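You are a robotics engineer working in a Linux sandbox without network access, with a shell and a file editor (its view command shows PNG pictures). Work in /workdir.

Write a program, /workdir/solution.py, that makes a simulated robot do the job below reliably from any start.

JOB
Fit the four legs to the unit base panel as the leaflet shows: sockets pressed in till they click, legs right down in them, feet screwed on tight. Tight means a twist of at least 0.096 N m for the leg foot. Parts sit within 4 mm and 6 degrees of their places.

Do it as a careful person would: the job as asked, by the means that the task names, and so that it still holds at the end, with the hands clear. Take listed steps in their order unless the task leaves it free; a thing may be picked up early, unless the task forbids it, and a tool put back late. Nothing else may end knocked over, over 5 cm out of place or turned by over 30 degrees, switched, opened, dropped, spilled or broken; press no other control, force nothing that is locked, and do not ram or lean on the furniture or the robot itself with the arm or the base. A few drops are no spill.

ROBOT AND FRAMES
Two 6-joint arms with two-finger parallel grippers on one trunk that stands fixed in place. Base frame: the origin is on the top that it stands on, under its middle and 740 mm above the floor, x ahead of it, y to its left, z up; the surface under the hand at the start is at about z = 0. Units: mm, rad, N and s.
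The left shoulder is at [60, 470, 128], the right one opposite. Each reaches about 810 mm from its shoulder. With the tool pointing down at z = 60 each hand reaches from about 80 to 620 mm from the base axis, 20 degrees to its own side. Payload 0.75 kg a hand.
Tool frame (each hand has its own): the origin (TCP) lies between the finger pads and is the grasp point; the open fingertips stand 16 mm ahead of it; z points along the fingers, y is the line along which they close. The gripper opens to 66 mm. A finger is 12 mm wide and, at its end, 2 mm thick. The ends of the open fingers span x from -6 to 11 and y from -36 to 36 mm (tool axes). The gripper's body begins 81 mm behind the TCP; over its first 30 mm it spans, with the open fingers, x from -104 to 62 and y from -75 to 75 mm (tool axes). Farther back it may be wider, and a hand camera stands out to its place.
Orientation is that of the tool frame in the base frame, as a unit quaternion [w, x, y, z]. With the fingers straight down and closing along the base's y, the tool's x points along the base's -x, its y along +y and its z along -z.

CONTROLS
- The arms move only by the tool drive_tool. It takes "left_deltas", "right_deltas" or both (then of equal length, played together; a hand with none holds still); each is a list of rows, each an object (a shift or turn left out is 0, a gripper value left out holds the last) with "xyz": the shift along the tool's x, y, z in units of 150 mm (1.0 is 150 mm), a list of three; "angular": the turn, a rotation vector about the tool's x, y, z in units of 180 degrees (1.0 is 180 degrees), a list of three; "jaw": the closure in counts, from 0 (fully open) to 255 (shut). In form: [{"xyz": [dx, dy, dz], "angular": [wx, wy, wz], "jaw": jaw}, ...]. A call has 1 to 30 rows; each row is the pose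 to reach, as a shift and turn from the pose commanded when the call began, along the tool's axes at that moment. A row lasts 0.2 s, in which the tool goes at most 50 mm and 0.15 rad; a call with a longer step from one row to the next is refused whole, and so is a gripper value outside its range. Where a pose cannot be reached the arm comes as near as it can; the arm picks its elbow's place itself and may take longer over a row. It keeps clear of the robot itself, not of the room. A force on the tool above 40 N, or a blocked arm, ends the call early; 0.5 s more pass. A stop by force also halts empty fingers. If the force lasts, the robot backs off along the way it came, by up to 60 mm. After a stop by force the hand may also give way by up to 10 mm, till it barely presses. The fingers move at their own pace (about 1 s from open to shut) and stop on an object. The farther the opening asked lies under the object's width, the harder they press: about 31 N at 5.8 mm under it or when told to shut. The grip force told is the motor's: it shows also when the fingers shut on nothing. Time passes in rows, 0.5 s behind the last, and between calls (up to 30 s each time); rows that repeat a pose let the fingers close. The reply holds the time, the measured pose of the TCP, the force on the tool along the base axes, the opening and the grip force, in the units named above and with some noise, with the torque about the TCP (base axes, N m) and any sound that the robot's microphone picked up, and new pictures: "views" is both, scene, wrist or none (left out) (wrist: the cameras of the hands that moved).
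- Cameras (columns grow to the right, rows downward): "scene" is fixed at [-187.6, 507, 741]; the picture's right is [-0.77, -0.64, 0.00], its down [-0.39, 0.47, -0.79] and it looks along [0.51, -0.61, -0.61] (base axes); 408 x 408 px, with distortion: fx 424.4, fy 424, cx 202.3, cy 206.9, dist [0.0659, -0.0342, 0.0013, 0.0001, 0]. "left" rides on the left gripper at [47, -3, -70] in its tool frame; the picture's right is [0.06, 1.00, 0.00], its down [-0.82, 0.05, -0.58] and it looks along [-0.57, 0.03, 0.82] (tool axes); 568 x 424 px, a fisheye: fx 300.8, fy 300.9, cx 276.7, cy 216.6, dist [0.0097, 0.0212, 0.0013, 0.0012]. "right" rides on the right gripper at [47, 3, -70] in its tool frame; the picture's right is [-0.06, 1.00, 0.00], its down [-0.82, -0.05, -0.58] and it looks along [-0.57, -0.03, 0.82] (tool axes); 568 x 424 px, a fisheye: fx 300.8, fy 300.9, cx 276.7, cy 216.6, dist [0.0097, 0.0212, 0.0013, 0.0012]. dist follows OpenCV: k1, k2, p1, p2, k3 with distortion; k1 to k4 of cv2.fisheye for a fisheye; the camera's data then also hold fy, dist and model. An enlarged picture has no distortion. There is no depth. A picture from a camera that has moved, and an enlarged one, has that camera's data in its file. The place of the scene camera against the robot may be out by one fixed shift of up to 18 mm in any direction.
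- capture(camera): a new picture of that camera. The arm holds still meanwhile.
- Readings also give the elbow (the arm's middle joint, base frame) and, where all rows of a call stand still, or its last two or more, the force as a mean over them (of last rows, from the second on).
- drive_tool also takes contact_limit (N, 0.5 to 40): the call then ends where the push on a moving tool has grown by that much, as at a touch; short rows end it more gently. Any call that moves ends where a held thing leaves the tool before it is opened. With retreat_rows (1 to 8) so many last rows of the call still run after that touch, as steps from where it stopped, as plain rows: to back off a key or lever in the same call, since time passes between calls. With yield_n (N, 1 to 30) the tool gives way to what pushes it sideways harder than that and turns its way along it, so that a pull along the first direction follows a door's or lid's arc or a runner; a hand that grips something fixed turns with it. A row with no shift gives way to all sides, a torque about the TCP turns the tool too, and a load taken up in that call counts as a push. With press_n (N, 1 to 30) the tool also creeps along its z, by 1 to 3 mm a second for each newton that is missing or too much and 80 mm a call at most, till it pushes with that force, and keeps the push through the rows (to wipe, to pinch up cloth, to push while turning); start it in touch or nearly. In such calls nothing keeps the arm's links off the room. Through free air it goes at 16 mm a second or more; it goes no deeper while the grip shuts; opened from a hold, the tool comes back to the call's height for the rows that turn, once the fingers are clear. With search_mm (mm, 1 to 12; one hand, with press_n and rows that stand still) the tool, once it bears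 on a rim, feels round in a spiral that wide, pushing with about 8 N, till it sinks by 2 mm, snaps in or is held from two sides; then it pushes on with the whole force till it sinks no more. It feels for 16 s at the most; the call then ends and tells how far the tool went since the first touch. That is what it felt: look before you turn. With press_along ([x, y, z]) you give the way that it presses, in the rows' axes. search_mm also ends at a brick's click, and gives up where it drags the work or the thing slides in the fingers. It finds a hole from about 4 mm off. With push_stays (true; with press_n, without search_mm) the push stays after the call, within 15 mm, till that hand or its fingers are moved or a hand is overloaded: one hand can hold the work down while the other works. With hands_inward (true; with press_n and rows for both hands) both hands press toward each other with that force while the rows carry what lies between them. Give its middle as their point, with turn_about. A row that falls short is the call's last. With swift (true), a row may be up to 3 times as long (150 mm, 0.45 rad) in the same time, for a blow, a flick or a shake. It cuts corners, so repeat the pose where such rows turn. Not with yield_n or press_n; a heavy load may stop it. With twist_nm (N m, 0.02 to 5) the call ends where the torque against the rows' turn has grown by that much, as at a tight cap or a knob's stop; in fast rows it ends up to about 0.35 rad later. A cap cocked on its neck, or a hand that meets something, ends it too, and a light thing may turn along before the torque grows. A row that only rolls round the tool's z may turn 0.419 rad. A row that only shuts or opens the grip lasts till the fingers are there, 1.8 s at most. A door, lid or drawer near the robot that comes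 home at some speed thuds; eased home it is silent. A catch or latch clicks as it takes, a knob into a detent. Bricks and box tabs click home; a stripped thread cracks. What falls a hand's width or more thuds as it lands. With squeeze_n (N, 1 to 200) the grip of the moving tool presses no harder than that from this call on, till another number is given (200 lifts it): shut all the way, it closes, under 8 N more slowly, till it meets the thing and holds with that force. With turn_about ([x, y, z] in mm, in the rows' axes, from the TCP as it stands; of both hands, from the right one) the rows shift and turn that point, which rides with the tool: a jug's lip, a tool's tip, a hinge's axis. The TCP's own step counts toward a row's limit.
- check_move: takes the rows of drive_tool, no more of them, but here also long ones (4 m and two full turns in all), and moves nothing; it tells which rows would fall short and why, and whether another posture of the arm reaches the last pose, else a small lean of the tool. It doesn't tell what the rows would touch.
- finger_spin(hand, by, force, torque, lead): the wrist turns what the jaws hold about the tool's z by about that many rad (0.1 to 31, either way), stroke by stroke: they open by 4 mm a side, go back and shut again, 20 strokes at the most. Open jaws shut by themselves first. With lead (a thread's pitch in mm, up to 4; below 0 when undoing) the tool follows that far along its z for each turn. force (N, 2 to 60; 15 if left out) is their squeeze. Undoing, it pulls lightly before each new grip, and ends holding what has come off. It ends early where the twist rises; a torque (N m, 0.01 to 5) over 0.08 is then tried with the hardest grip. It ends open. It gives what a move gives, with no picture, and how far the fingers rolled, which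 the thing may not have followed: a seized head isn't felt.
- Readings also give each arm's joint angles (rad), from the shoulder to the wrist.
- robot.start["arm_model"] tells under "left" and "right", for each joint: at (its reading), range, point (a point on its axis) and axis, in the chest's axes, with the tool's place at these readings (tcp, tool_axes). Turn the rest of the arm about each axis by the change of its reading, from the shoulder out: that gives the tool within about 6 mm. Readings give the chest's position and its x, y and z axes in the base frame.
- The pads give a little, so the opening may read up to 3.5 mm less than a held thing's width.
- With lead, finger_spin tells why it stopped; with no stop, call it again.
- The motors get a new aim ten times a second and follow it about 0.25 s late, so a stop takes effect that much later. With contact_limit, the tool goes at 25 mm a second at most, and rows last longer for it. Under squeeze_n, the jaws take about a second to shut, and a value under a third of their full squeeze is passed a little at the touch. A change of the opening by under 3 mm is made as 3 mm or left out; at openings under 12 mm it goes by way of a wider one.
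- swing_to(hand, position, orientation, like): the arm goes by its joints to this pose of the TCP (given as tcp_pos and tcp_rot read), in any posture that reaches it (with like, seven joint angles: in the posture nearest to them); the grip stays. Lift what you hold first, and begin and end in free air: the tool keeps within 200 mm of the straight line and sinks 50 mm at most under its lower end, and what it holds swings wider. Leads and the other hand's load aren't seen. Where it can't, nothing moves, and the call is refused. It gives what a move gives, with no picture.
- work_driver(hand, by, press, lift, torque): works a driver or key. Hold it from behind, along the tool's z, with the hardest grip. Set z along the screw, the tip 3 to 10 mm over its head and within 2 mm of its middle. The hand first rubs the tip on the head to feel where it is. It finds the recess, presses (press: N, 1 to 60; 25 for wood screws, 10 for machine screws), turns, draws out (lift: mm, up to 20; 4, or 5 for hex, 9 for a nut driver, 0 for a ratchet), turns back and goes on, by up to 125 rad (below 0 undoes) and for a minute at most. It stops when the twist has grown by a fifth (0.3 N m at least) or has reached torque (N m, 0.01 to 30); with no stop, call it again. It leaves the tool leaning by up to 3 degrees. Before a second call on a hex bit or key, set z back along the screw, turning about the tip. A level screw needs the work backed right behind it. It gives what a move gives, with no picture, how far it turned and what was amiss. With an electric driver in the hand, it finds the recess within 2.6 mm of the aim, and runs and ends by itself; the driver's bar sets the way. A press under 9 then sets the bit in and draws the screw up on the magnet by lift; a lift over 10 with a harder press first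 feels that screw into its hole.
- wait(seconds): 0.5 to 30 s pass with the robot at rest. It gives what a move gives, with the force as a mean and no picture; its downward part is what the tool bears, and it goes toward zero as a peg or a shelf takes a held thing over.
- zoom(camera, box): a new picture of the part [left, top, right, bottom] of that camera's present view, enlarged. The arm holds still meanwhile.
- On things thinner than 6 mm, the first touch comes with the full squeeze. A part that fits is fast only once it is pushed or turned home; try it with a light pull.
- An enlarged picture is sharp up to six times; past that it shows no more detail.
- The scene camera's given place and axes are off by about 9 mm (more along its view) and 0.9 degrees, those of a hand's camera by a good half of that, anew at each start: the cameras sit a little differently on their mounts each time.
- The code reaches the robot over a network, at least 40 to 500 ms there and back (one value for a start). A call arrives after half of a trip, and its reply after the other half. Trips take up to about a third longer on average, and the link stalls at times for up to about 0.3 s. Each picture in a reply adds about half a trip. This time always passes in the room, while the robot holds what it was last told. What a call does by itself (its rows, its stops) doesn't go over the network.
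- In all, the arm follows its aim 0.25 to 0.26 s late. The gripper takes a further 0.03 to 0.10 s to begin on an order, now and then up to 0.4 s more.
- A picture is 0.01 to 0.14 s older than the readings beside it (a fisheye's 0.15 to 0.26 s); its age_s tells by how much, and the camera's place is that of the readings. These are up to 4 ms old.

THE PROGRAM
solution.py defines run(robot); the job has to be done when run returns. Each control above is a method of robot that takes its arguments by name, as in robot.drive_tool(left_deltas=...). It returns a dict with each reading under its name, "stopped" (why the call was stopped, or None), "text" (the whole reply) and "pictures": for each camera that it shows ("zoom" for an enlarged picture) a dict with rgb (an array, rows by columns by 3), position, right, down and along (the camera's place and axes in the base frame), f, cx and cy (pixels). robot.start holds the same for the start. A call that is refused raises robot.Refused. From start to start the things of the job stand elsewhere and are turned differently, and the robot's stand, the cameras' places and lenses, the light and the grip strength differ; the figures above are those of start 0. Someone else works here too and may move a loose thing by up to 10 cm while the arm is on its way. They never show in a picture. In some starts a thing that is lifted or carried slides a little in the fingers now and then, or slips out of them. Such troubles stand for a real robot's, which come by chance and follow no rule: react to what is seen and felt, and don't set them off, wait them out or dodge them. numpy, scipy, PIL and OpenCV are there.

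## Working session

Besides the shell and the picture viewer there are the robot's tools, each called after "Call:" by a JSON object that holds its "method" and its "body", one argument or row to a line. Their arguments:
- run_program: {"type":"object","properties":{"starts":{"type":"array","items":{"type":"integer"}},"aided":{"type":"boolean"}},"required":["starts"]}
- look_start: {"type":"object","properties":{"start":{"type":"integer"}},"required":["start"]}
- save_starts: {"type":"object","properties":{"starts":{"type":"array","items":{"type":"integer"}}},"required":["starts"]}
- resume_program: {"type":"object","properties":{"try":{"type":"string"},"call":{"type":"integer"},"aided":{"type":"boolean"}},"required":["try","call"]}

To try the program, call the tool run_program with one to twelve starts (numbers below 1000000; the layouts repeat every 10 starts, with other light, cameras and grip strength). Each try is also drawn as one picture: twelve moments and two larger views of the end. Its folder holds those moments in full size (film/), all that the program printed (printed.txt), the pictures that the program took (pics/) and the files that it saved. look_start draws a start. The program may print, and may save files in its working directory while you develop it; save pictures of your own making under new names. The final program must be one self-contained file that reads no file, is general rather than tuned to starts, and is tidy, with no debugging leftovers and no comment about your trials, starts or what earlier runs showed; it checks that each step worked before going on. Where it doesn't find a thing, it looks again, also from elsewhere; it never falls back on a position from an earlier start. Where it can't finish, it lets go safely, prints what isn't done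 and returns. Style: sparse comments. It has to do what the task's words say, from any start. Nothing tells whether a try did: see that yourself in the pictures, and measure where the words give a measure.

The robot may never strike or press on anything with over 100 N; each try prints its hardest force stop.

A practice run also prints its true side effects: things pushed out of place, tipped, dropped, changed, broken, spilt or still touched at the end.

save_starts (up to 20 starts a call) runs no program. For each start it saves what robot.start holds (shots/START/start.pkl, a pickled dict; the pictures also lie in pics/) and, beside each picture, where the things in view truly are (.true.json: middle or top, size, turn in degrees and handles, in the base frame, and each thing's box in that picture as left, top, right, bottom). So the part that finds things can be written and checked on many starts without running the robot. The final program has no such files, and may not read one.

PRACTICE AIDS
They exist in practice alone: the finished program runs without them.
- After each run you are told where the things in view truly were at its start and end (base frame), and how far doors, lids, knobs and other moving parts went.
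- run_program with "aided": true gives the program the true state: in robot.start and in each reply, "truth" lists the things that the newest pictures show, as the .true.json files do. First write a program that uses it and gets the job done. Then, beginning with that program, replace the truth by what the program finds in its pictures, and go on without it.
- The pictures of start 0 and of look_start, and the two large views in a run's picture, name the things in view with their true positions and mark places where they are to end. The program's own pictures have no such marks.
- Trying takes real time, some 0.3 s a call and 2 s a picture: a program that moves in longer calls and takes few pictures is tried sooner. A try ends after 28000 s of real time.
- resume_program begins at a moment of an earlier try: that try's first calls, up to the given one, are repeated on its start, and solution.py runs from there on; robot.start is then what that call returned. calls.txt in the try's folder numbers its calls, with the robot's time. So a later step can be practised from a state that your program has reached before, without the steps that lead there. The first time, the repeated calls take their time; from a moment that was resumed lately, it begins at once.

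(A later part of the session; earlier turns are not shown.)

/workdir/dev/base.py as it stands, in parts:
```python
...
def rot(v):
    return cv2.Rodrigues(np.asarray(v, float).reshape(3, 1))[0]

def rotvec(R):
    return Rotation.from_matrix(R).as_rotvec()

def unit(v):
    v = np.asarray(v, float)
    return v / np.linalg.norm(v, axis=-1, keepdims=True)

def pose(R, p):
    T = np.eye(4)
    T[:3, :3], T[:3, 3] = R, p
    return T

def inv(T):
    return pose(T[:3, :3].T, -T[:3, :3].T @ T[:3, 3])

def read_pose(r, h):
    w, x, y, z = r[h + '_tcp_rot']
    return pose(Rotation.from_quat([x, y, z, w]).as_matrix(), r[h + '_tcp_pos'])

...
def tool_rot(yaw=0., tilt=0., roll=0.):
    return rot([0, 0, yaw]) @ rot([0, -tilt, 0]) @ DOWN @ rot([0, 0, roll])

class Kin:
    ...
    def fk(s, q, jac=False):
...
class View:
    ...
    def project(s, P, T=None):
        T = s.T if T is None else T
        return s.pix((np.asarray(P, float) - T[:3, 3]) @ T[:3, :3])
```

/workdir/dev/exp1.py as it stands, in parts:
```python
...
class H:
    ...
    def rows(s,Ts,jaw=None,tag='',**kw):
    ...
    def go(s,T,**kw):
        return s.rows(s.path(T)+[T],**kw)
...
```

View /workdir/v/z.png

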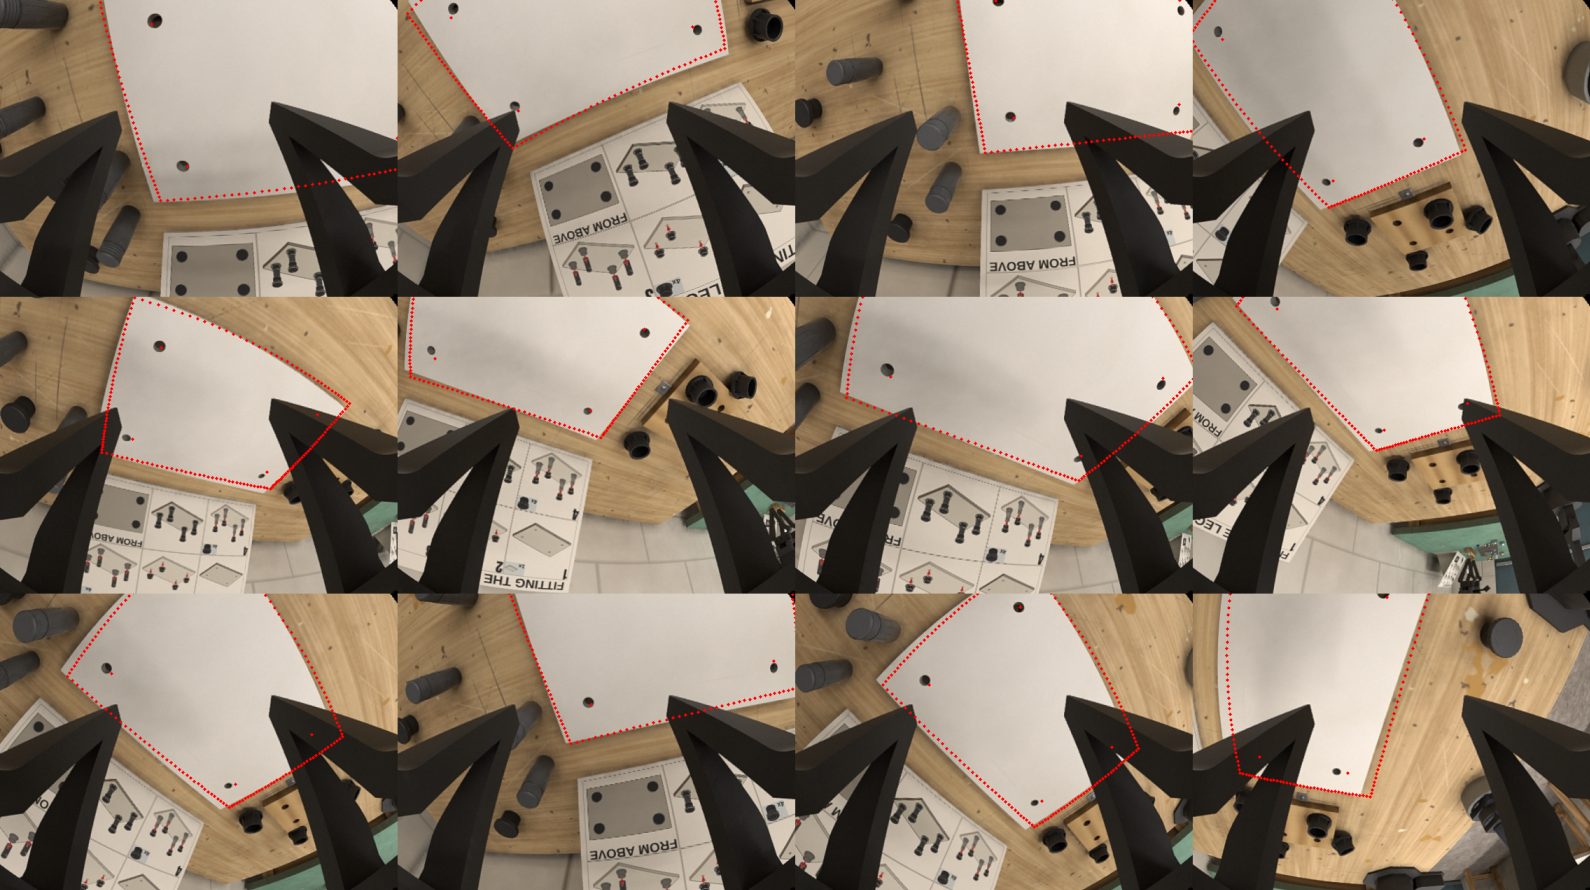

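```bash
cd /workdir/dev; cat > an3.py <<'EOF'
from base import *
import pickle,sys
np.set_printoptions(suppress=True,linewidth=200,precision=1)
def sample(img,P):
    return cv2.remap(img,P[...,0].astype(np.float32),P[...,1].astype(np.float32),cv2.INTER_LINEAR,borderMode=cv2.BORDER_REPLICATE)
def panel_fit(v,C=(400,-150),hole=(82,140,7),draw=None):
    img=cv2.GaussianBlur(v.rgb.astype(np.float32),(0,0),.7)
    T=v.T.copy()
    t=np.linspace(-.97,.97,50)[:,None]
    for reach in (20,14,8,4,3,2):
        P=[];N=[];kind=[]
        for ax,sg in((0,1),(0,-1),(1,1),(1,-1)):
            n=np.zeros(3);n[ax]=sg; h=np.array([132,190,0.]); d=np.array([h[0]*ax,h[1]*(1-ax),0])
            c=np.array([*C,18.])+n*h
            if (T[:3,3]-c)@n>0 and ax==0: c[2]=0
            P.append(c+t*d);N.append(np.tile(n,(50,1)));kind+= [0]*50
        if reach<=4:
          a=np.linspace(0,2*np.pi,16,endpoint=False); u=np.c_[np.cos(a),np.sin(a),0*a]
          for i in(-1,1):
            for j in(-1,1):
                P.append(np.array([C[0]+i*hole[0],C[1]+j*hole[1],18])+u*hole[2]);N.append(-u);kind+=[1]*16
        P=np.vstack(P);N=np.vstack(N);kind=np.array(kind)
        p=v.project(P,T); tg=unit(v.project(P+np.cross(N,[0,0,1])*.1,T)-p); n=tg[:,::-1]*[1,-1]
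        n*=np.sign(np.sum(n*(v.project(P+N*.1,T)-p),1))[:,None]
        s=np.arange(-reach-3,reach+3.01,.5)
        prof=sample(img,p[:,None]+s[None,:,None]*n[:,None])
        b=prof[...,2]; g=(b[:,:-2]-b[:,2:]); g[:,:5]=0; g[:,-5:]=0
        k=g.argmax(1); i=np.arange(len(k)); k=np.clip(k,5,g.shape[1]-6)
        den=g[i,k-1]-2*g[i,k]+g[i,k+1]; off=s[k+1]+.5*np.clip(.5*(g[i,k-1]-g[i,k+1])/np.minimum(den,-1e-6),-1,1)
        ins=prof[i,k-4]; out=prof[i,k+6]
        ok=(g[i,k]>8)&(ins[:,2]>.75*ins[:,0])&(ins[:,2]>100)&((kind==1)|(out[:,0]>70))&(p>3).all(1)&(p<np.array(img.shape[1::-1])-4).all(1)
        q=p+n*off[:,None]
        def f(x): return np.sum((v.project(P[ok],T@pose(rot(x[:3]/300),x[3:]))-q[ok])*n[ok],1)
        r=least_squares(f,np.zeros(6),loss='cauchy',f_scale=reach/6)
        T=T@pose(rot(r.x[:3]/300),r.x[3:])
    if draw is not None:
        for a in q[ok]: cv2.circle(draw,(int(a[0]),int(a[1])),1,(0,0,255),-1)
    return T,np.median(abs(r.fun)),ok.sum(),(P[ok],q[ok],n[ok],kind[ok])
if __name__=='__main__':
    st,LOG=pickle.load(open('../runs/003_start0/log.pkl','rb'))
    out=[]
    for l in LOG:
        if l['tag']!='view': continue
        v=View(l['r']['pictures']['right'])
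        T,e,n,d=panel_fit(v)
        M=read_pose(l['r'],'right'); X=inv(M)@v.read
        Mt=T@inv(X)
        print('%.2f %d'%(e,n),'cam d',T[:3,3]-v.read[:3,3],'rot base',np.degrees(rotvec(T[:3,:3]@v.read[:3,:3].T)),'rot tool',np.degrees(rotvec(M[:3,:3].T@Mt[:3,:3])),'tcp d',Mt[:3,3]-M[:3,3], 'q',np.array(l['r']['right_joint angles']))
        out.append((l,v,T,d))
    print(np.array2string(X,precision=4))
    pickle.dump((st,out),open('cal0.pkl','wb'))
EOF
python3 an3.py
```

```text
0.06 49 cam d [101.1   2.5 -72.3] rot base [-10.9  13.2  -5.2] rot tool [12.2 12.   5.4] tcp d [ 81.3 -14.1 -72.7] q [ 0.6  0.3  0.   1.4 -0.   1.6  0.8]
0.13 149 cam d [ 7.7 -2.9 -4.6] rot base [-0.5  1.   2.8] rot tool [ 0.7  1.1 -2.7] tcp d [ 7.3 -1.2 -5.3] q [0.6 0.4 0.  1.1 0.  1.6 1. ]
nan 0 cam d [ 131.6  -36.3 -291.1] rot base [-77.1  18.3 -18.3] rot tool [74.2 12.  31.1] tcp d [  97.4 -105.6 -216.3] q [0.4 0.3 0.  1.1 0.  1.9 0.6]
0.12 160 cam d [ 6.5  0.7 -5.3] rot base [0.  1.5 2.7] rot tool [-1.2  0.6 -2.7] tcp d [ 2.8  1.6 -5.8] q [ 0.9  0.3  0.   1.3 -0.   1.6 -0.2]
0.20 194 cam d [ 4.5 -0.4 -3.9] rot base [-0.   0.3  2.8] rot tool [-0.6  0.4 -2.7] tcp d [ 2.9  2.1 -4.2] q [ 0.7 -0.3  0.   1.9  0.   1.3  0.3]
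0.09 177 cam d [ 7.2 -2.  -4.2] rot base [-0.1  0.4  3.1] rot tool [-0.8  0.6 -3. ] tcp d [ 4.9  0.5 -4.7] q [ 0.9  0.2  0.   1.2 -0.   1.5  0.4]
0.15 146 cam d [ 8.1 -2.  -4.1] rot base [0.2 0.6 2.9] rot tool [-1.1  0.4 -2.7] tcp d [ 5.9  0.8 -4.5] q [0.6 0.1 0.  1.7 0.  1.1 0.1]
0.11 147 cam d [ 8.   1.9 -3.2] rot base [-0.2  0.7  3. ] rot tool [-1.4  0.2 -2.7] tcp d [ 4.5  3.5 -3.9] q [ 0.8 -0.1  0.   1.7 -0.   1.2 -0.3]
0.10 158 cam d [ 7.1  0.4 -4.5] rot base [0.7 1.2 3. ] rot tool [-1.4  0.2 -3. ] tcp d [ 3.8  2.8 -4.7] q [ 0.6  0.1  0.   1.4  0.   1.6 -0.3]
0.07 100 cam d [-481.8  -34.7  139.4] rot base [ 10.3 -30.7  11.9] rot tool [-17.1 -28.  -10.9] tcp d [-446.1  -12.3  166.5] q [0.5 0.4 0.  1.1 0.  1.8 0.8]
0.09 183 cam d [ 5.9  0.2 -5.7] rot base [1.1 1.4 2.8] rot tool [-1.3  0.2 -3.1] tcp d [ 2.6  2.5 -5.5] q [ 0.5  0.4  0.   1.   0.   1.9 -0.4]
0.14 120 cam d [-0.6  4.8 -6.3] rot base [0.1 1.3 2.9] rot tool [-1.1 -0.3 -3. ] tcp d [-4.2  4.  -5.8] q [ 0.8  0.1  0.   1.5 -0.   1.7 -1.1]
0.12 179 cam d [ 5.8  2.  -4.1] rot base [0.1 1.  2.9] rot tool [-1.3  0.2 -2.8] tcp d [ 2.4  3.5 -4.5] q [ 0.6 -0.   0.   1.9  0.   1.2 -0.5]
0.13 203 cam d [ 4.   3.6 -5.8] rot base [0.5 1.3 3.1] rot tool [-1.4 -0.4 -3. ] tcp d [-0.1  4.4 -5.5] q [ 0.6  0.1  0.   1.3  0.   1.7 -0.9]
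0.08 135 cam d [ 5.6  1.2 -1.7] rot base [-0.7  0.2  2.9] rot tool [-0.8  0.7 -2.8] tcp d [ 3.   3.  -2.6] q [ 0.8  0.2  0.   1.5  0.   1.1 -0. ]
0.09 159 cam d [ 7.4  2.1 -3.9] rot base [-0.3  0.2  3. ] rot tool [-1.   0.3 -2.8] tcp d [ 4.6  4.2 -4.3] q [ 0.8 -0.   0.   1.6  0.   1.3 -0.1]
0.09 151 cam d [ 7.3  0.1 -3.3] rot base [0.  0.6 3. ] rot tool [-1.3  0.2 -2.8] tcp d [ 4.4  2.5 -3.8] q [ 0.6  0.1  0.   1.5  0.   1.2 -0.2]
0.16 146 cam d [ 7.4 -5.7 -5.1] rot base [0.8 1.1 3.3] rot tool [-0.6  0.7 -3.4] tcp d [ 6.  -2.4 -5.8] q [ 0.7  0.6  0.   0.6 -0.   2.1  0.5]
0.12 69 cam d [14.6 -4.7 -2. ] rot base [-0.7  2.2  2.5] rot tool [ 1.3  2.4 -2.1] tcp d [12.5 -3.1 -4. ] q [0.8 0.4 0.  1.3 0.  1.1 1.2]
0.08 99 cam d [ 7.6 -7.  -5.6] rot base [0.  0.3 3. ] rot tool [-0.6  0.9 -2.8] tcp d [ 7.7 -3.8 -5.9] q [0.5 0.1 0.  1.4 0.  1.3 0.8]
0.12 143 cam d [ 7.6  2.2 -3.4] rot base [-0.2  0.9  2.9] rot tool [-1.5 -0.  -2.6] tcp d [ 4.1  3.8 -4.1] q [ 0.6 -0.1  0.   1.8  0.   1.2 -0.6]
0.11 193 cam d [ 5.6 -4.4 -4.8] rot base [0.8 1.  3.1] rot tool [-0.5  0.6 -3.2] tcp d [ 4.5 -1.4 -5.5] q [ 0.7  0.3  0.   1.1 -0.   1.9  0.6]
0.06 21 cam d [ 140.1  -53.3 -227.8] rot base [0.4 1.2 2.7] rot tool [ 0.3  0.9 -2.9] tcp d [ 139.3  -51.2 -228.6] q [0.5 0.2 0.  1.3 0.  1.8 0.6]
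0.11 121 cam d [ 3.3  3.5 -4.2] rot base [-0.7  0.8  2.6] rot tool [-1.4 -0.3 -2.4] tcp d [-0.3  2.8 -4.9] q [ 0.9  0.2  0.   1.6 -0.   1.1 -1. ]
[[ -0.0604  -0.8168  -0.5737  46.7791]
 [  0.9982  -0.0491  -0.0352   1.8092]
 [  0.0005  -0.5748   0.8183 -69.331 ]
 [  0.       0.       0.       1.    ]]
numpy/_core/fromnumeric.py:3860: RuntimeWarning: Mean of empty slice.
  return _methods._mean(a, axis=axis, dtype=dtype,
numpy/_core/_methods.py:144: RuntimeWarning: invalid value encountered in scalar divide
  ret = ret.dtype.type(ret / rcount)
```

```bash
cd /workdir/dev; cat > an4.py <<'EOF'
from an3 import *
st,out=pickle.load(open('cal0.pkl','rb'))
K=Kin(st['arm_model']['right'],np.array([0,0,128.]))
def ik(T,q):
    q=np.array(q,float)
    for i in range(10):
        F,J,_=K.fk(q,True)
        q[K.live]+=np.linalg.solve(J,np.r_[T[:3,3]-F[:3,3],rotvec(T[:3,:3]@F[:3,:3].T)])
    return q
D=[]
for l,v,T,d in out:
    if len(d[0])<95 or np.linalg.norm(T[:3,3]-v.read[:3,3])>20: continue
    M=read_pose(l['r'],'right'); q=ik(M,l['r']['right_joint angles'])
    F,J,P=K.fk(q,True)
    A=J[3:].T
    # gravity torque proxy
    masses=[((P[1]+P[2])/2,.8,1),((P[2]+P[4])/2,.8,2),((P[4]+F[:3,3])/2,.9,5)]
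    g=np.array([sum(m*9.81e-3*A[j]@np.cross(c-P[j],[0,0,-1]) for c,m,k in masses if k>=j) for j in range(6)])
    D.append(dict(v=v,q=q,g=g,X=inv(M)@v.read,d=d,T=T,e=(q-ik(l['cmd'],q))[K.live]))
def cam(x,d):
    q=d['q'].copy(); q[K.live]+=x[:6]*.01
    q[K.live]+=np.array([0,x[12],x[13],0,x[14],0])*d['g']*.003
    q[K.live]+=x[18:24]*.003*np.tanh((d['e']-[0,.012,-.004,0,0,0])/.004)
    return K.fk(q)@d['X']@pose(rot(x[6:9]*.01),x[9:12]*3)
for use in ([1]*12+[0]*3+[1]*3+[0]*6,[1]*18+[0]*6,[1]*24):
  use=np.array(use)
  def f(x):
    x=x*use
    R=[]
    for d in D:
        P,q,n,kind=d['d']; P=P.copy()
        h=kind==1; c=np.sign(P[h,:2]-[400,-150]); ctr=c*[82,140]+[400,-150]
        P[h,:2]+=c*x[15:17]+(P[h,:2]-ctr)*x[17]/7
        R.append(np.sum((d['v'].project(P,cam(x,d))-q)*n,1))
    return np.r_[np.concatenate(R),x*.2]
  r=least_squares(f,np.zeros(24),loss='soft_l1',f_scale=.3)
  x=r.x
  print('med',np.median(abs(r.fun)).round(3),'off deg',np.degrees(x[:6]*.01),'cam',np.degrees(x[6:9]*.01),x[9:12]*3,'comp',x[12:15]*3,'hole',np.array2string(x[15:18],precision=2),'bl',x[18:]*3)
  for d in D:
    C=cam(x,d); print('   ',d['T'][:3,3]-C[:3,3],np.array2string(np.degrees(rotvec(d['T'][:3,:3]@C[:3,:3].T)),precision=2),d['e']*1000) if use.all() else None
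EOF
python3 an4.py
```

```text
med 0.347 off deg [-0.4  0.4 -0.2  0.6  0.8 11.5] cam [ -0.3   8.9 -11.7] [-11.9   3.1   7.3] comp [29.6  9.9 -5.7] hole [-1.86  0.11  0.15] bl [0. 0. 0. 0. 0. 0.]
med 0.355 off deg [-0.4  0.5 -0.1  0.6  0.7 11.6] cam [ -0.3   9.  -11.8] [-12.1   3.7   6.5] comp [-0.  -0.5 -2.6] hole [-1.85  0.1   0.15] bl [0. 0. 0. 0. 0. 0.]
med 0.334 off deg [-0.3  0.2 -0.2  0.6  0.6 16.2] cam [ -0.2  11.7 -15.5] [-15.4   4.6   8.1] comp [ 0.1  0.8 -4.2] hole [-1.9   0.04  0.13] bl [ 0.2 -0.3 -0.1  1.   0.8  1.8]
    [3.5 4.3 1. ] [-0.68  0.76 -0.12] [ 0.5 -0.1 -0.5  2.2  3.4  2.3]
    [ 0.  -0.7 -0.1] [-0.23  0.06 -0.12] [-0.1 14.  -9.  -4.6  6.8  2.7]
    [-2.3  1.5 -0.2] [-0.19 -0.26 -0.16] [ 3.4 22.9 -7.   1.2  1.3 -7.3]
    [-0.9 -0.5  0.4] [-0.04  0.05  0.13] [-1.3 -3.2  2.8 -4.7 -1.1  0.6]
    [ 1.  -0.5 -0.1] [ 0.08 -0.05  0.21] [  5.2  33.7 -11.9   0.8   8.3   8.3]
    [ 1.2 -0.6 -0.3] [0.11 0.13 0.13] [ 2.3 28.9  0.6 -4.9  2.7  6. ]
    [ 0.3 -0.2  0.6] [ 0.07 -0.    0.06] [ 3.5 -4.2  1.9  0.5 -3.1 -4.5]
    [-0.1  0.4  0.4] [-0.12 -0.13  0.04] [-3.2 32.2 -1.1  4.4 -1.4  1.6]
    [-2.8  0.3 -0.6] [-0.01 -0.5   0.11] [-6.  30.1 -7.4 -3.6  2.1  2.2]
    [-0.2  0.   0.1] [-0.09 -0.03  0.06] [ 5.4 28.1 -7.9  1.1  1.6 -2.5]
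    [-0.8 -0.4 -0.3] [ 0.06 -0.17  0.18] [ 6.  -4.3  1.8  0.6 -2.8  7.4]
    [-2.4  0.9  1.9] [-0.32 -0.02 -0.05] [-4.5 -3.2 -9.7  0.8  6.9 -8.4]
    [-0.2  1.  -0.7] [ 0.   -0.15  0.07] [-1.4 28.1 -8.7  1.  -0.4  0.9]
    [-0.1 -0.4  0.5] [ 0.15 -0.06  0.07] [ 0.4 -2.5  0.2 -0.   8.4 -0.6]
    [ 0.8 -0.2  0.2] [ 0.11 -0.06  0.2 ] [  0.3   8.5 -19.5  -4.2   9.5  -4.4]
    [ 2.6 -0.9 -0.9] [0.18 0.31 0.24] [ 3.  27.9  1.1  1.7 -1.1  4.8]
    [ 1.  -0.6 -0.4] [ 0.14  0.15 -0.03] [-1.  27.1 -8.6  1.3  2.1 -0.3]
    [-0.5  0.9  0.2] [-0.16 -0.08  0.09] [ 4.6 -9.3 11.  -6.9 -7.6 -4.5]
    [ 0.  -1.6  0.1] [ 0.12 -0.02 -0.11] [  1.   -0.4 -10.3  -9.2   8.4   9.2]
```

```bash
cd /workdir/dev; sed -n '1,/^def run/p' exp1.py | head -n -1 > exph.py; cat > exp2.py <<'EOF'
def zoom(robot,a,box,tag):
    r=robot.zoom(camera=a.h,box=box); r.update({k:v for k,v in a.r.items() if k not in r})
    LOG.append(dict(tag=tag,h=a.h,cmd=a.cmd.copy(),r=r))
def run(robot):
    np.set_printoptions(suppress=True,linewidth=200)
    a=H(robot,'right'); b=H(robot,'left')
    a.go(pose(tool_rot(0,-.5),[420,-170,100]),tag='go')
    for jaw in (0,60,120,180,255):
        a.rows([a.cmd]*6,jaw=jaw,tag='jaw',views='wrist'); print(a.r['right_width'])
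        zoom(robot,a,[120,60,420,360],'jawz')
    a.go(pose(tool_rot(0,0),[350,-200,200]),tag='go',jaw=0)
    for p,yaw,tilt in (([270,-415,120],.25,0),([270,-415,120],1.5,.6),([270,-415,200],.25,0),([149,-296,200],1.1,0),([149,-296,60],1.1,0),([149,-296,60],0,.7),([149,-296,300],1.1,0),([200,-400,300],1.1,0)):
        a.go(pose(tool_rot(yaw,tilt),p),tag='part',views='wrist')
        zoom(robot,a,[160,20,400,260],'partz')
    b.go(pose(tool_rot(-.8,0),[338,138,200]),tag='go')
    for p,yaw,tilt in (([338,138,70],-.8,0),([338,138,70],-.8,.6),([338,138,120],-.8,0),([274,215,120],-.8,0),([274,215,70],-.8,0),([274,215,70],0,0),([439,293,120],-.4,0),([439,293,70],-.4,.8),([439,293,200],-.4,0),([350,0,200],-.8,0)):
        b.go(pose(tool_rot(yaw,tilt),p),tag='part',views='wrist')
        zoom(robot,b,[160,20,400,260],'partz')
    b.go(pose(tool_rot(-1.2,0),[350,0,100]),tag='go')
    for jaw in (0,60,120,180,255):
        b.rows([b.cmd]*6,jaw=jaw,tag='jaw',views='wrist'); print(b.r['left_width'])
        zoom(robot,b,[120,60,420,360],'jawz')
    r=robot.swing_to(hand='left',position=[350,50,150],orientation=[0,0,1,0]); print(r['text'])
    pickle.dump((robot.start,LOG),open('log.pkl','wb'))
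EOF
cat base.py exph.py exp2.py > ../solution.py
```

```text
(no output)
```

Call:
{"method": "run_program", "body": {
  "starts": [0]
}}

```text
start 0: the program ran to its end; ended at 92 s after 61 calls; force stops 1, the hardest at 40 N; side effects: none; picture: runs/004_start0/film.png
truly, at the start (base frame, mm): unit leg middle [376.0, -496.0, 48.0], turned 143.0 degrees; unit leg middle [270.0, -415.0, 48.0], turned -88.0 degrees; unit leg middle [475.0, -380.0, 48.0], turned -103.0 degrees; unit leg middle [568.0, -394.0, 48.0], turned -180.0 degrees; leg socket middle [439.0, 293.0, 22.0], turned 123.0 degrees; leg foot middle [417.0, -670.0, 21.0], turned -141.0 degrees; leg socket middle [501.0, 120.0, 22.0], turned 113.0 degrees; leg foot middle [149.0, -296.0, 21.0], turned -32.0 degrees; leg socket middle [274.0, 215.0, 22.0], turned -89.0 degrees; leg foot middle [493.0, -486.0, 21.0], turned -34.0 degrees; leg socket middle [338.0, 138.0, 28.0], turned -90.0 degrees; leg foot middle [689.0, -534.0, 21.0], turned 80.0 degrees; unit base panel middle [400.0, -150.0, 9.0], turned -90.0 degrees
truly, at the end (base frame, mm): unit leg middle [376.0, -496.0, 48.0], turned 143.0 degrees; unit leg middle [270.0, -415.0, 48.0], turned -88.0 degrees; unit leg middle [475.0, -380.0, 48.0], turned -103.0 degrees; unit leg middle [568.0, -394.0, 48.0], turned -180.0 degrees; leg socket middle [439.0, 293.0, 22.0], turned 123.0 degrees; leg foot middle [417.0, -670.0, 21.0], turned -141.0 degrees; leg socket middle [501.0, 120.0, 22.0], turned 113.0 degrees; leg foot middle [155.0, -299.0, 21.0], turned -40.0 degrees; leg socket middle [274.0, 215.0, 22.0], turned -89.0 degrees; leg foot middle [493.0, -486.0, 21.0], turned -34.0 degrees; leg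 socket middle [338.0, 138.0, 28.0], turned -90.0 degrees; leg foot middle [689.0, -534.0, 21.0], turned 80.0 degrees; unit base panel middle [402.0, -151.0, 9.0], turned -90.0 degrees; leaflet middle [698.0, -135.0, 133.0], turned -89.0 degrees
.8, 14.9, -8.6] 
part t 50.7 err [ 0.9 -0.6  5. ] [ 0.1 -0.7 -0.1] pos [338.9 137.4  75. ] F [1.1, -3.0, 6.0] 
part t 53.6 err [  1.6   2.  -10.2] [1.8 0.6 0.1] pos [339.6 140.   59.8] F [11.2, -12.0, -2.9] 
part t 56.4 err [-1.1  2.7 -0.2] [ 0.4 -0.4 -0.2] pos [336.9 140.7 119.8] F [-11.8, 13.5, -4.1] 
part t 58.6 err [ 0.7 -0.3 -5.4] [ 1.5  0.5 -0.2] pos [274.7 214.7 114.6] F [11.0, -12.4, 1.6] 
part t 60.3 err [0.8 0.6 4.5] [ 0.  -0.8 -0.2] pos [274.8 215.6  74.5] F [1.3, -2.2, 7.0] 
part t 63.4 err [1.1 1.2 2.1] [ 0.3 -0.7 -0.3] pos [275.1 216.2  72.1] F [1.0, -0.3, 3.8] 
part t 66.2 err [-0.9  0.9  0.8] [ 0.2 -0.3  0.3] pos [438.1 293.9 120.8] F [-15.6, 7.1, -4.4] 
part t 69.6 err [ 2.3  2.2 -3. ] [1.2 2.3 0.7] pos [441.3 295.2  67. ] F [11.5, -4.3, -4.4] 
part t 71.0 err [   1.6    1.4 -133.1] [-16.3 -40.1  -0. ] pos [440.6 294.4  66.9] F [11.5, -4.2, -4.3] 
part t 74.6 err [  -6.6    7.5 -105.7] [-16.3 -40.8  -0.5] pos [343.4   7.5  94.3] F [-3.7, 17.1, 0.4] 
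go t 76.7 err [ 35.2 -13.4 -49.9] [-19.4 -39.7   7.4] pos [385.2 -13.4  50.1] F [7.4, -13.8, -0.2] stopped in row 5 (left hand): the force on the tool passed its limit at 40 N (the readings are from after the stop); the commanded pose is now the measured one
jaw t 78.7 err [ 34.9 -12.9 -49.9] [-19.3 -39.8   7.7] pos [384.9 -12.9  50.1] F [6.2, -9.1, -1.3] 
65.8
jaw t 81.3 err [ 33.1 -12.1 -50.1] [-18.9 -39.7   7.6] pos [383.1 -12.1  49.9] F [3.5, -8.1, -0.9] 
50.8
jaw t 83.9 err [ 32.3 -10.5 -52.7] [-18.6 -39.5   7.7] pos [382.3 -10.5  47.3] F [3.2, -8.1, -0.1] 
34.9
jaw t 86.6 err [ 31.7 -10.7 -52.9] [-18.6 -39.4   7.4] pos [381.7 -10.7  47.1] F [2.3, -10.0, -1.1] 
19.7
jaw t 89.6 err [ 32.   -9.8 -52.8] [-18.4 -39.5   7.4] pos [382.   -9.8  47.2] F [-1.9, 5.9, -2.7] 
0.0
t: 92.1
left_tcp_pos: [349.2, 51.1, 135.4]
left_tcp_rot: [-0.008, 0.003, 1.0, 0.013]
left_wrist_force: [-7.7, 11.3, -6.7]
left_moment: [-0.32, -0.31, -0.06]
left_width: 0.0
left_finger_force: 23.7
left_joint angles: [0.967, 0.585, 0.0, 1.021, -0.002, 1.567, 0.962]
left_elbow: [182.0, 292.9, 345.2]
right_tcp_pos: [200.6, -400.2, 299.1]
right_tcp_rot: [0.0, -0.522, 0.853, 0.003]
right_wrist_force: [1.1, 0.4, 0.8]
right_moment: [-0.04, -0.08, -0.06]
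right_width: 65.6
right_finger_force: 0.0
right_joint angles: [0.456, -0.627, 0.0, 1.883, 0.005, 1.888, -0.642]
right_elbow: [-55.0, -526.2, 405.9]
chest position: [-0.1, 0.0, 128.1]
chest axes: [[1.0, 0.0, 0.0], [0.0, 1.0, 0.0], [0.0, 0.0, 1.0]]
stops so far: 1, the hardest at 40 N
```

```bash
cd /workdir/dev; head -24 ../runs/004_start0/printed.txt | cut -c1-200; python3 - <<'EOF'
from base import *
import pickle
st,LOG=pickle.load(open('../runs/004_start0/log.pkl','rb'))
for i,l in enumerate(LOG):
    if abs(l['r'].get('t',0)-71.0)<.05 and l['tag']=='part': print(l['r']['text'][:1200])
Z=[l['r']['pictures']['zoom']['rgb'][...,::-1] for l in LOG if l['tag']=='partz']
Z=[np.clip((i/255.)**0.7*255,0,255).astype(np.uint8) for i in Z]
Z=[Z[i] for i in (0,1,2,4,5,8,9,10,12,13,14,15)]
cv2.imwrite('../v/z.png',cv2.resize(np.vstack([np.hstack(Z[i:i+4]) for i in (0,4,8)]),None,fx=.75,fy=.75,interpolation=cv2.INTER_AREA))
J=[l['r']['pictures']['right']['rgb'][...,::-1] for l in LOG if l['tag']=='jaw' and l['h']=='right']
Z=[l['r']['pictures']['zoom']['rgb'][...,::-1] for l in LOG if l['tag']=='jawz']
cv2.imwrite('../v/j.png',np.vstack([np.hstack([J[0],J[2],J[4]]),np.hstack([Z[0],Z[2],Z[4]])]))
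EOF
```

```text
go t 3.1 err [-1.7 -0.4  1.6] [-0.1 -0.   0.4] pos [ 418.3 -170.4  101.6] F [-20.7, -12.7, -3.6] 
jaw t 5.0 err [-1.5 -0.3  1.6] [-0.1 -0.   0.4] pos [ 418.5 -170.3  101.6] F [-17.9, -11.0, -1.8] 
66.0
jaw t 7.6 err [-0.9  0.4  0.9] [-0.1 -0.3  0.1] pos [ 419.1 -169.6  100.9] F [1.4, 2.0, 3.1] 
50.0
jaw t 10.2 err [-1.3  0.   1. ] [-0.3 -0.   0.2] pos [ 418.7 -170.   101. ] F [-16.9, -10.0, -1.9] 
35.0
jaw t 12.8 err [-1.2  0.1  0.8] [-0.3 -0.   0.2] pos [ 418.8 -169.9  100.8] F [-7.0, -3.5, 1.7] 
19.0
jaw t 15.5 err [-1.1 -0.2 -0.1] [-0.2 -0.   0.2] pos [ 418.9 -170.2   99.9] F [5.6, 4.1, 4.4] 
0.0
go t 17.9 err [ 1.8  1.  -9.4] [-0.8  1.3 -0.1] pos [ 351.8 -199.   190.6] F [13.5, 12.5, 4.3] 
part t 20.7 err [ 1.8  2.6 -2.2] [0.  0.7 0. ] pos [ 271.8 -412.4  117.8] F [12.7, 4.9, 1.7] 
part t 24.8 err [-1.3  1.8 -0.8] [ 0.3 -0.4  0.1] pos [ 268.7 -413.2  119.2] F [-9.2, 4.3, -3.0] 
part t 29.1 err [-1.3 -0.2 -1.8] [ 0.4 -0.4 -0.1] pos [ 268.7 -415.2  198.2] F [-7.9, -4.0, -6.7] 
part t 32.3 err [ 0.6 -3.3  0. ] [ 0.  -0.3  0.1] pos [ 149.6 -299.3  200. ] F [-2.9, -8.1, -4.7] 
part t 34.8 err [1.6 1.1 3.2] [ 0.6 -0.5  0.1] pos [ 150.6 -294.9   63.2] F [-1.6, -0.3, 6.6] 
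part t 38.7 err [ 2.4 -1.9  0.5] [ 0.1 -0.4 -0.1] pos [ 151.4 -297.9   60.5] F [4.7, -8.6, 0.1] 
part t 42.7 err [-1.1 -1.8 -0.2] [ 0.3 -0.6 -0.1] pos [ 147.9 -297.8  299.8] F [-4.8, -5.1, -9.7] 
part t 45.0 err [ 2.9  1.5 -0.4] [0.2 0.1 0. ] pos [ 202.9 -398.5  299.6] F [7.9, 5.8, 6.1] 
go t 48.8 err [-1.5  2.3 -1.5] [ 0.2 -0.6  0.4] pos [336.5 140.3 198.5] F [-10.8, 14.9, -8.6] 
part t 50.7 err [ 0.9 -0.6  5. ] [ 0.1 -0.7 -0.1] pos [338.9 137.4  75. ] F [1.1, -3.0, 6.0] 
part t 53.6 err [  1.6   2.  -10.2] [1.8 0.6 0.1] pos [339.6 140.   59.8] F [11.2, -12.0, -2.9] 
part t 56.4 err [-1.1  2.7 -0.2] [ 0.4 -0.4 -0.2] pos [336.9 140.7 119.8] F [-11.8, 13.5, -4.1] 
t: 71.0
left_tcp_pos: [440.6, 294.4, 66.9]
left_tcp_rot: [0.362, 0.185, 0.911, -0.068]
left_wrist_force: [11.5, -4.2, -4.3]
left_moment: [-0.17, -0.07, -0.2]
left_width: 66.0
left_finger_force: 0.2
left_joint angles: [0.456, 0.038, 0.0, 2.32, -0.991, 0.054, 1.025]
left_elbow: [123.8, 439.0, 425.0]
left hand out of reach, approached as far as the arm can: row 1 (row 1: the arm can't take that pose from this posture; short by 15.0 mm and 0.087 rad)
right_tcp_pos: [200.8, -400.0, 299.0]
right_tcp_rot: [-0.001, -0.523, 0.853, 0.003]
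right_wrist_force: [3.0, 3.1, 2.0]
right_moment: [0.0, -0.12, -0.06]
right_width: 65.6
right_finger_force: 0.0
right_joint angles: [0.456, -0.627, 0.0, 1.883, 0.005, 1.887, -0.642]
right_elbow: [-53.9, -526.0, 405.9]
left joints allow a turn about the tool's z of: [4.189, -2.443]
chest position: [-0.1, 0.0, 128.1]
chest axes: [[1.0, 0.0, 0.0], [0.0, 1.0, 0.0], [0.0, 0.0, 1.0]]
```

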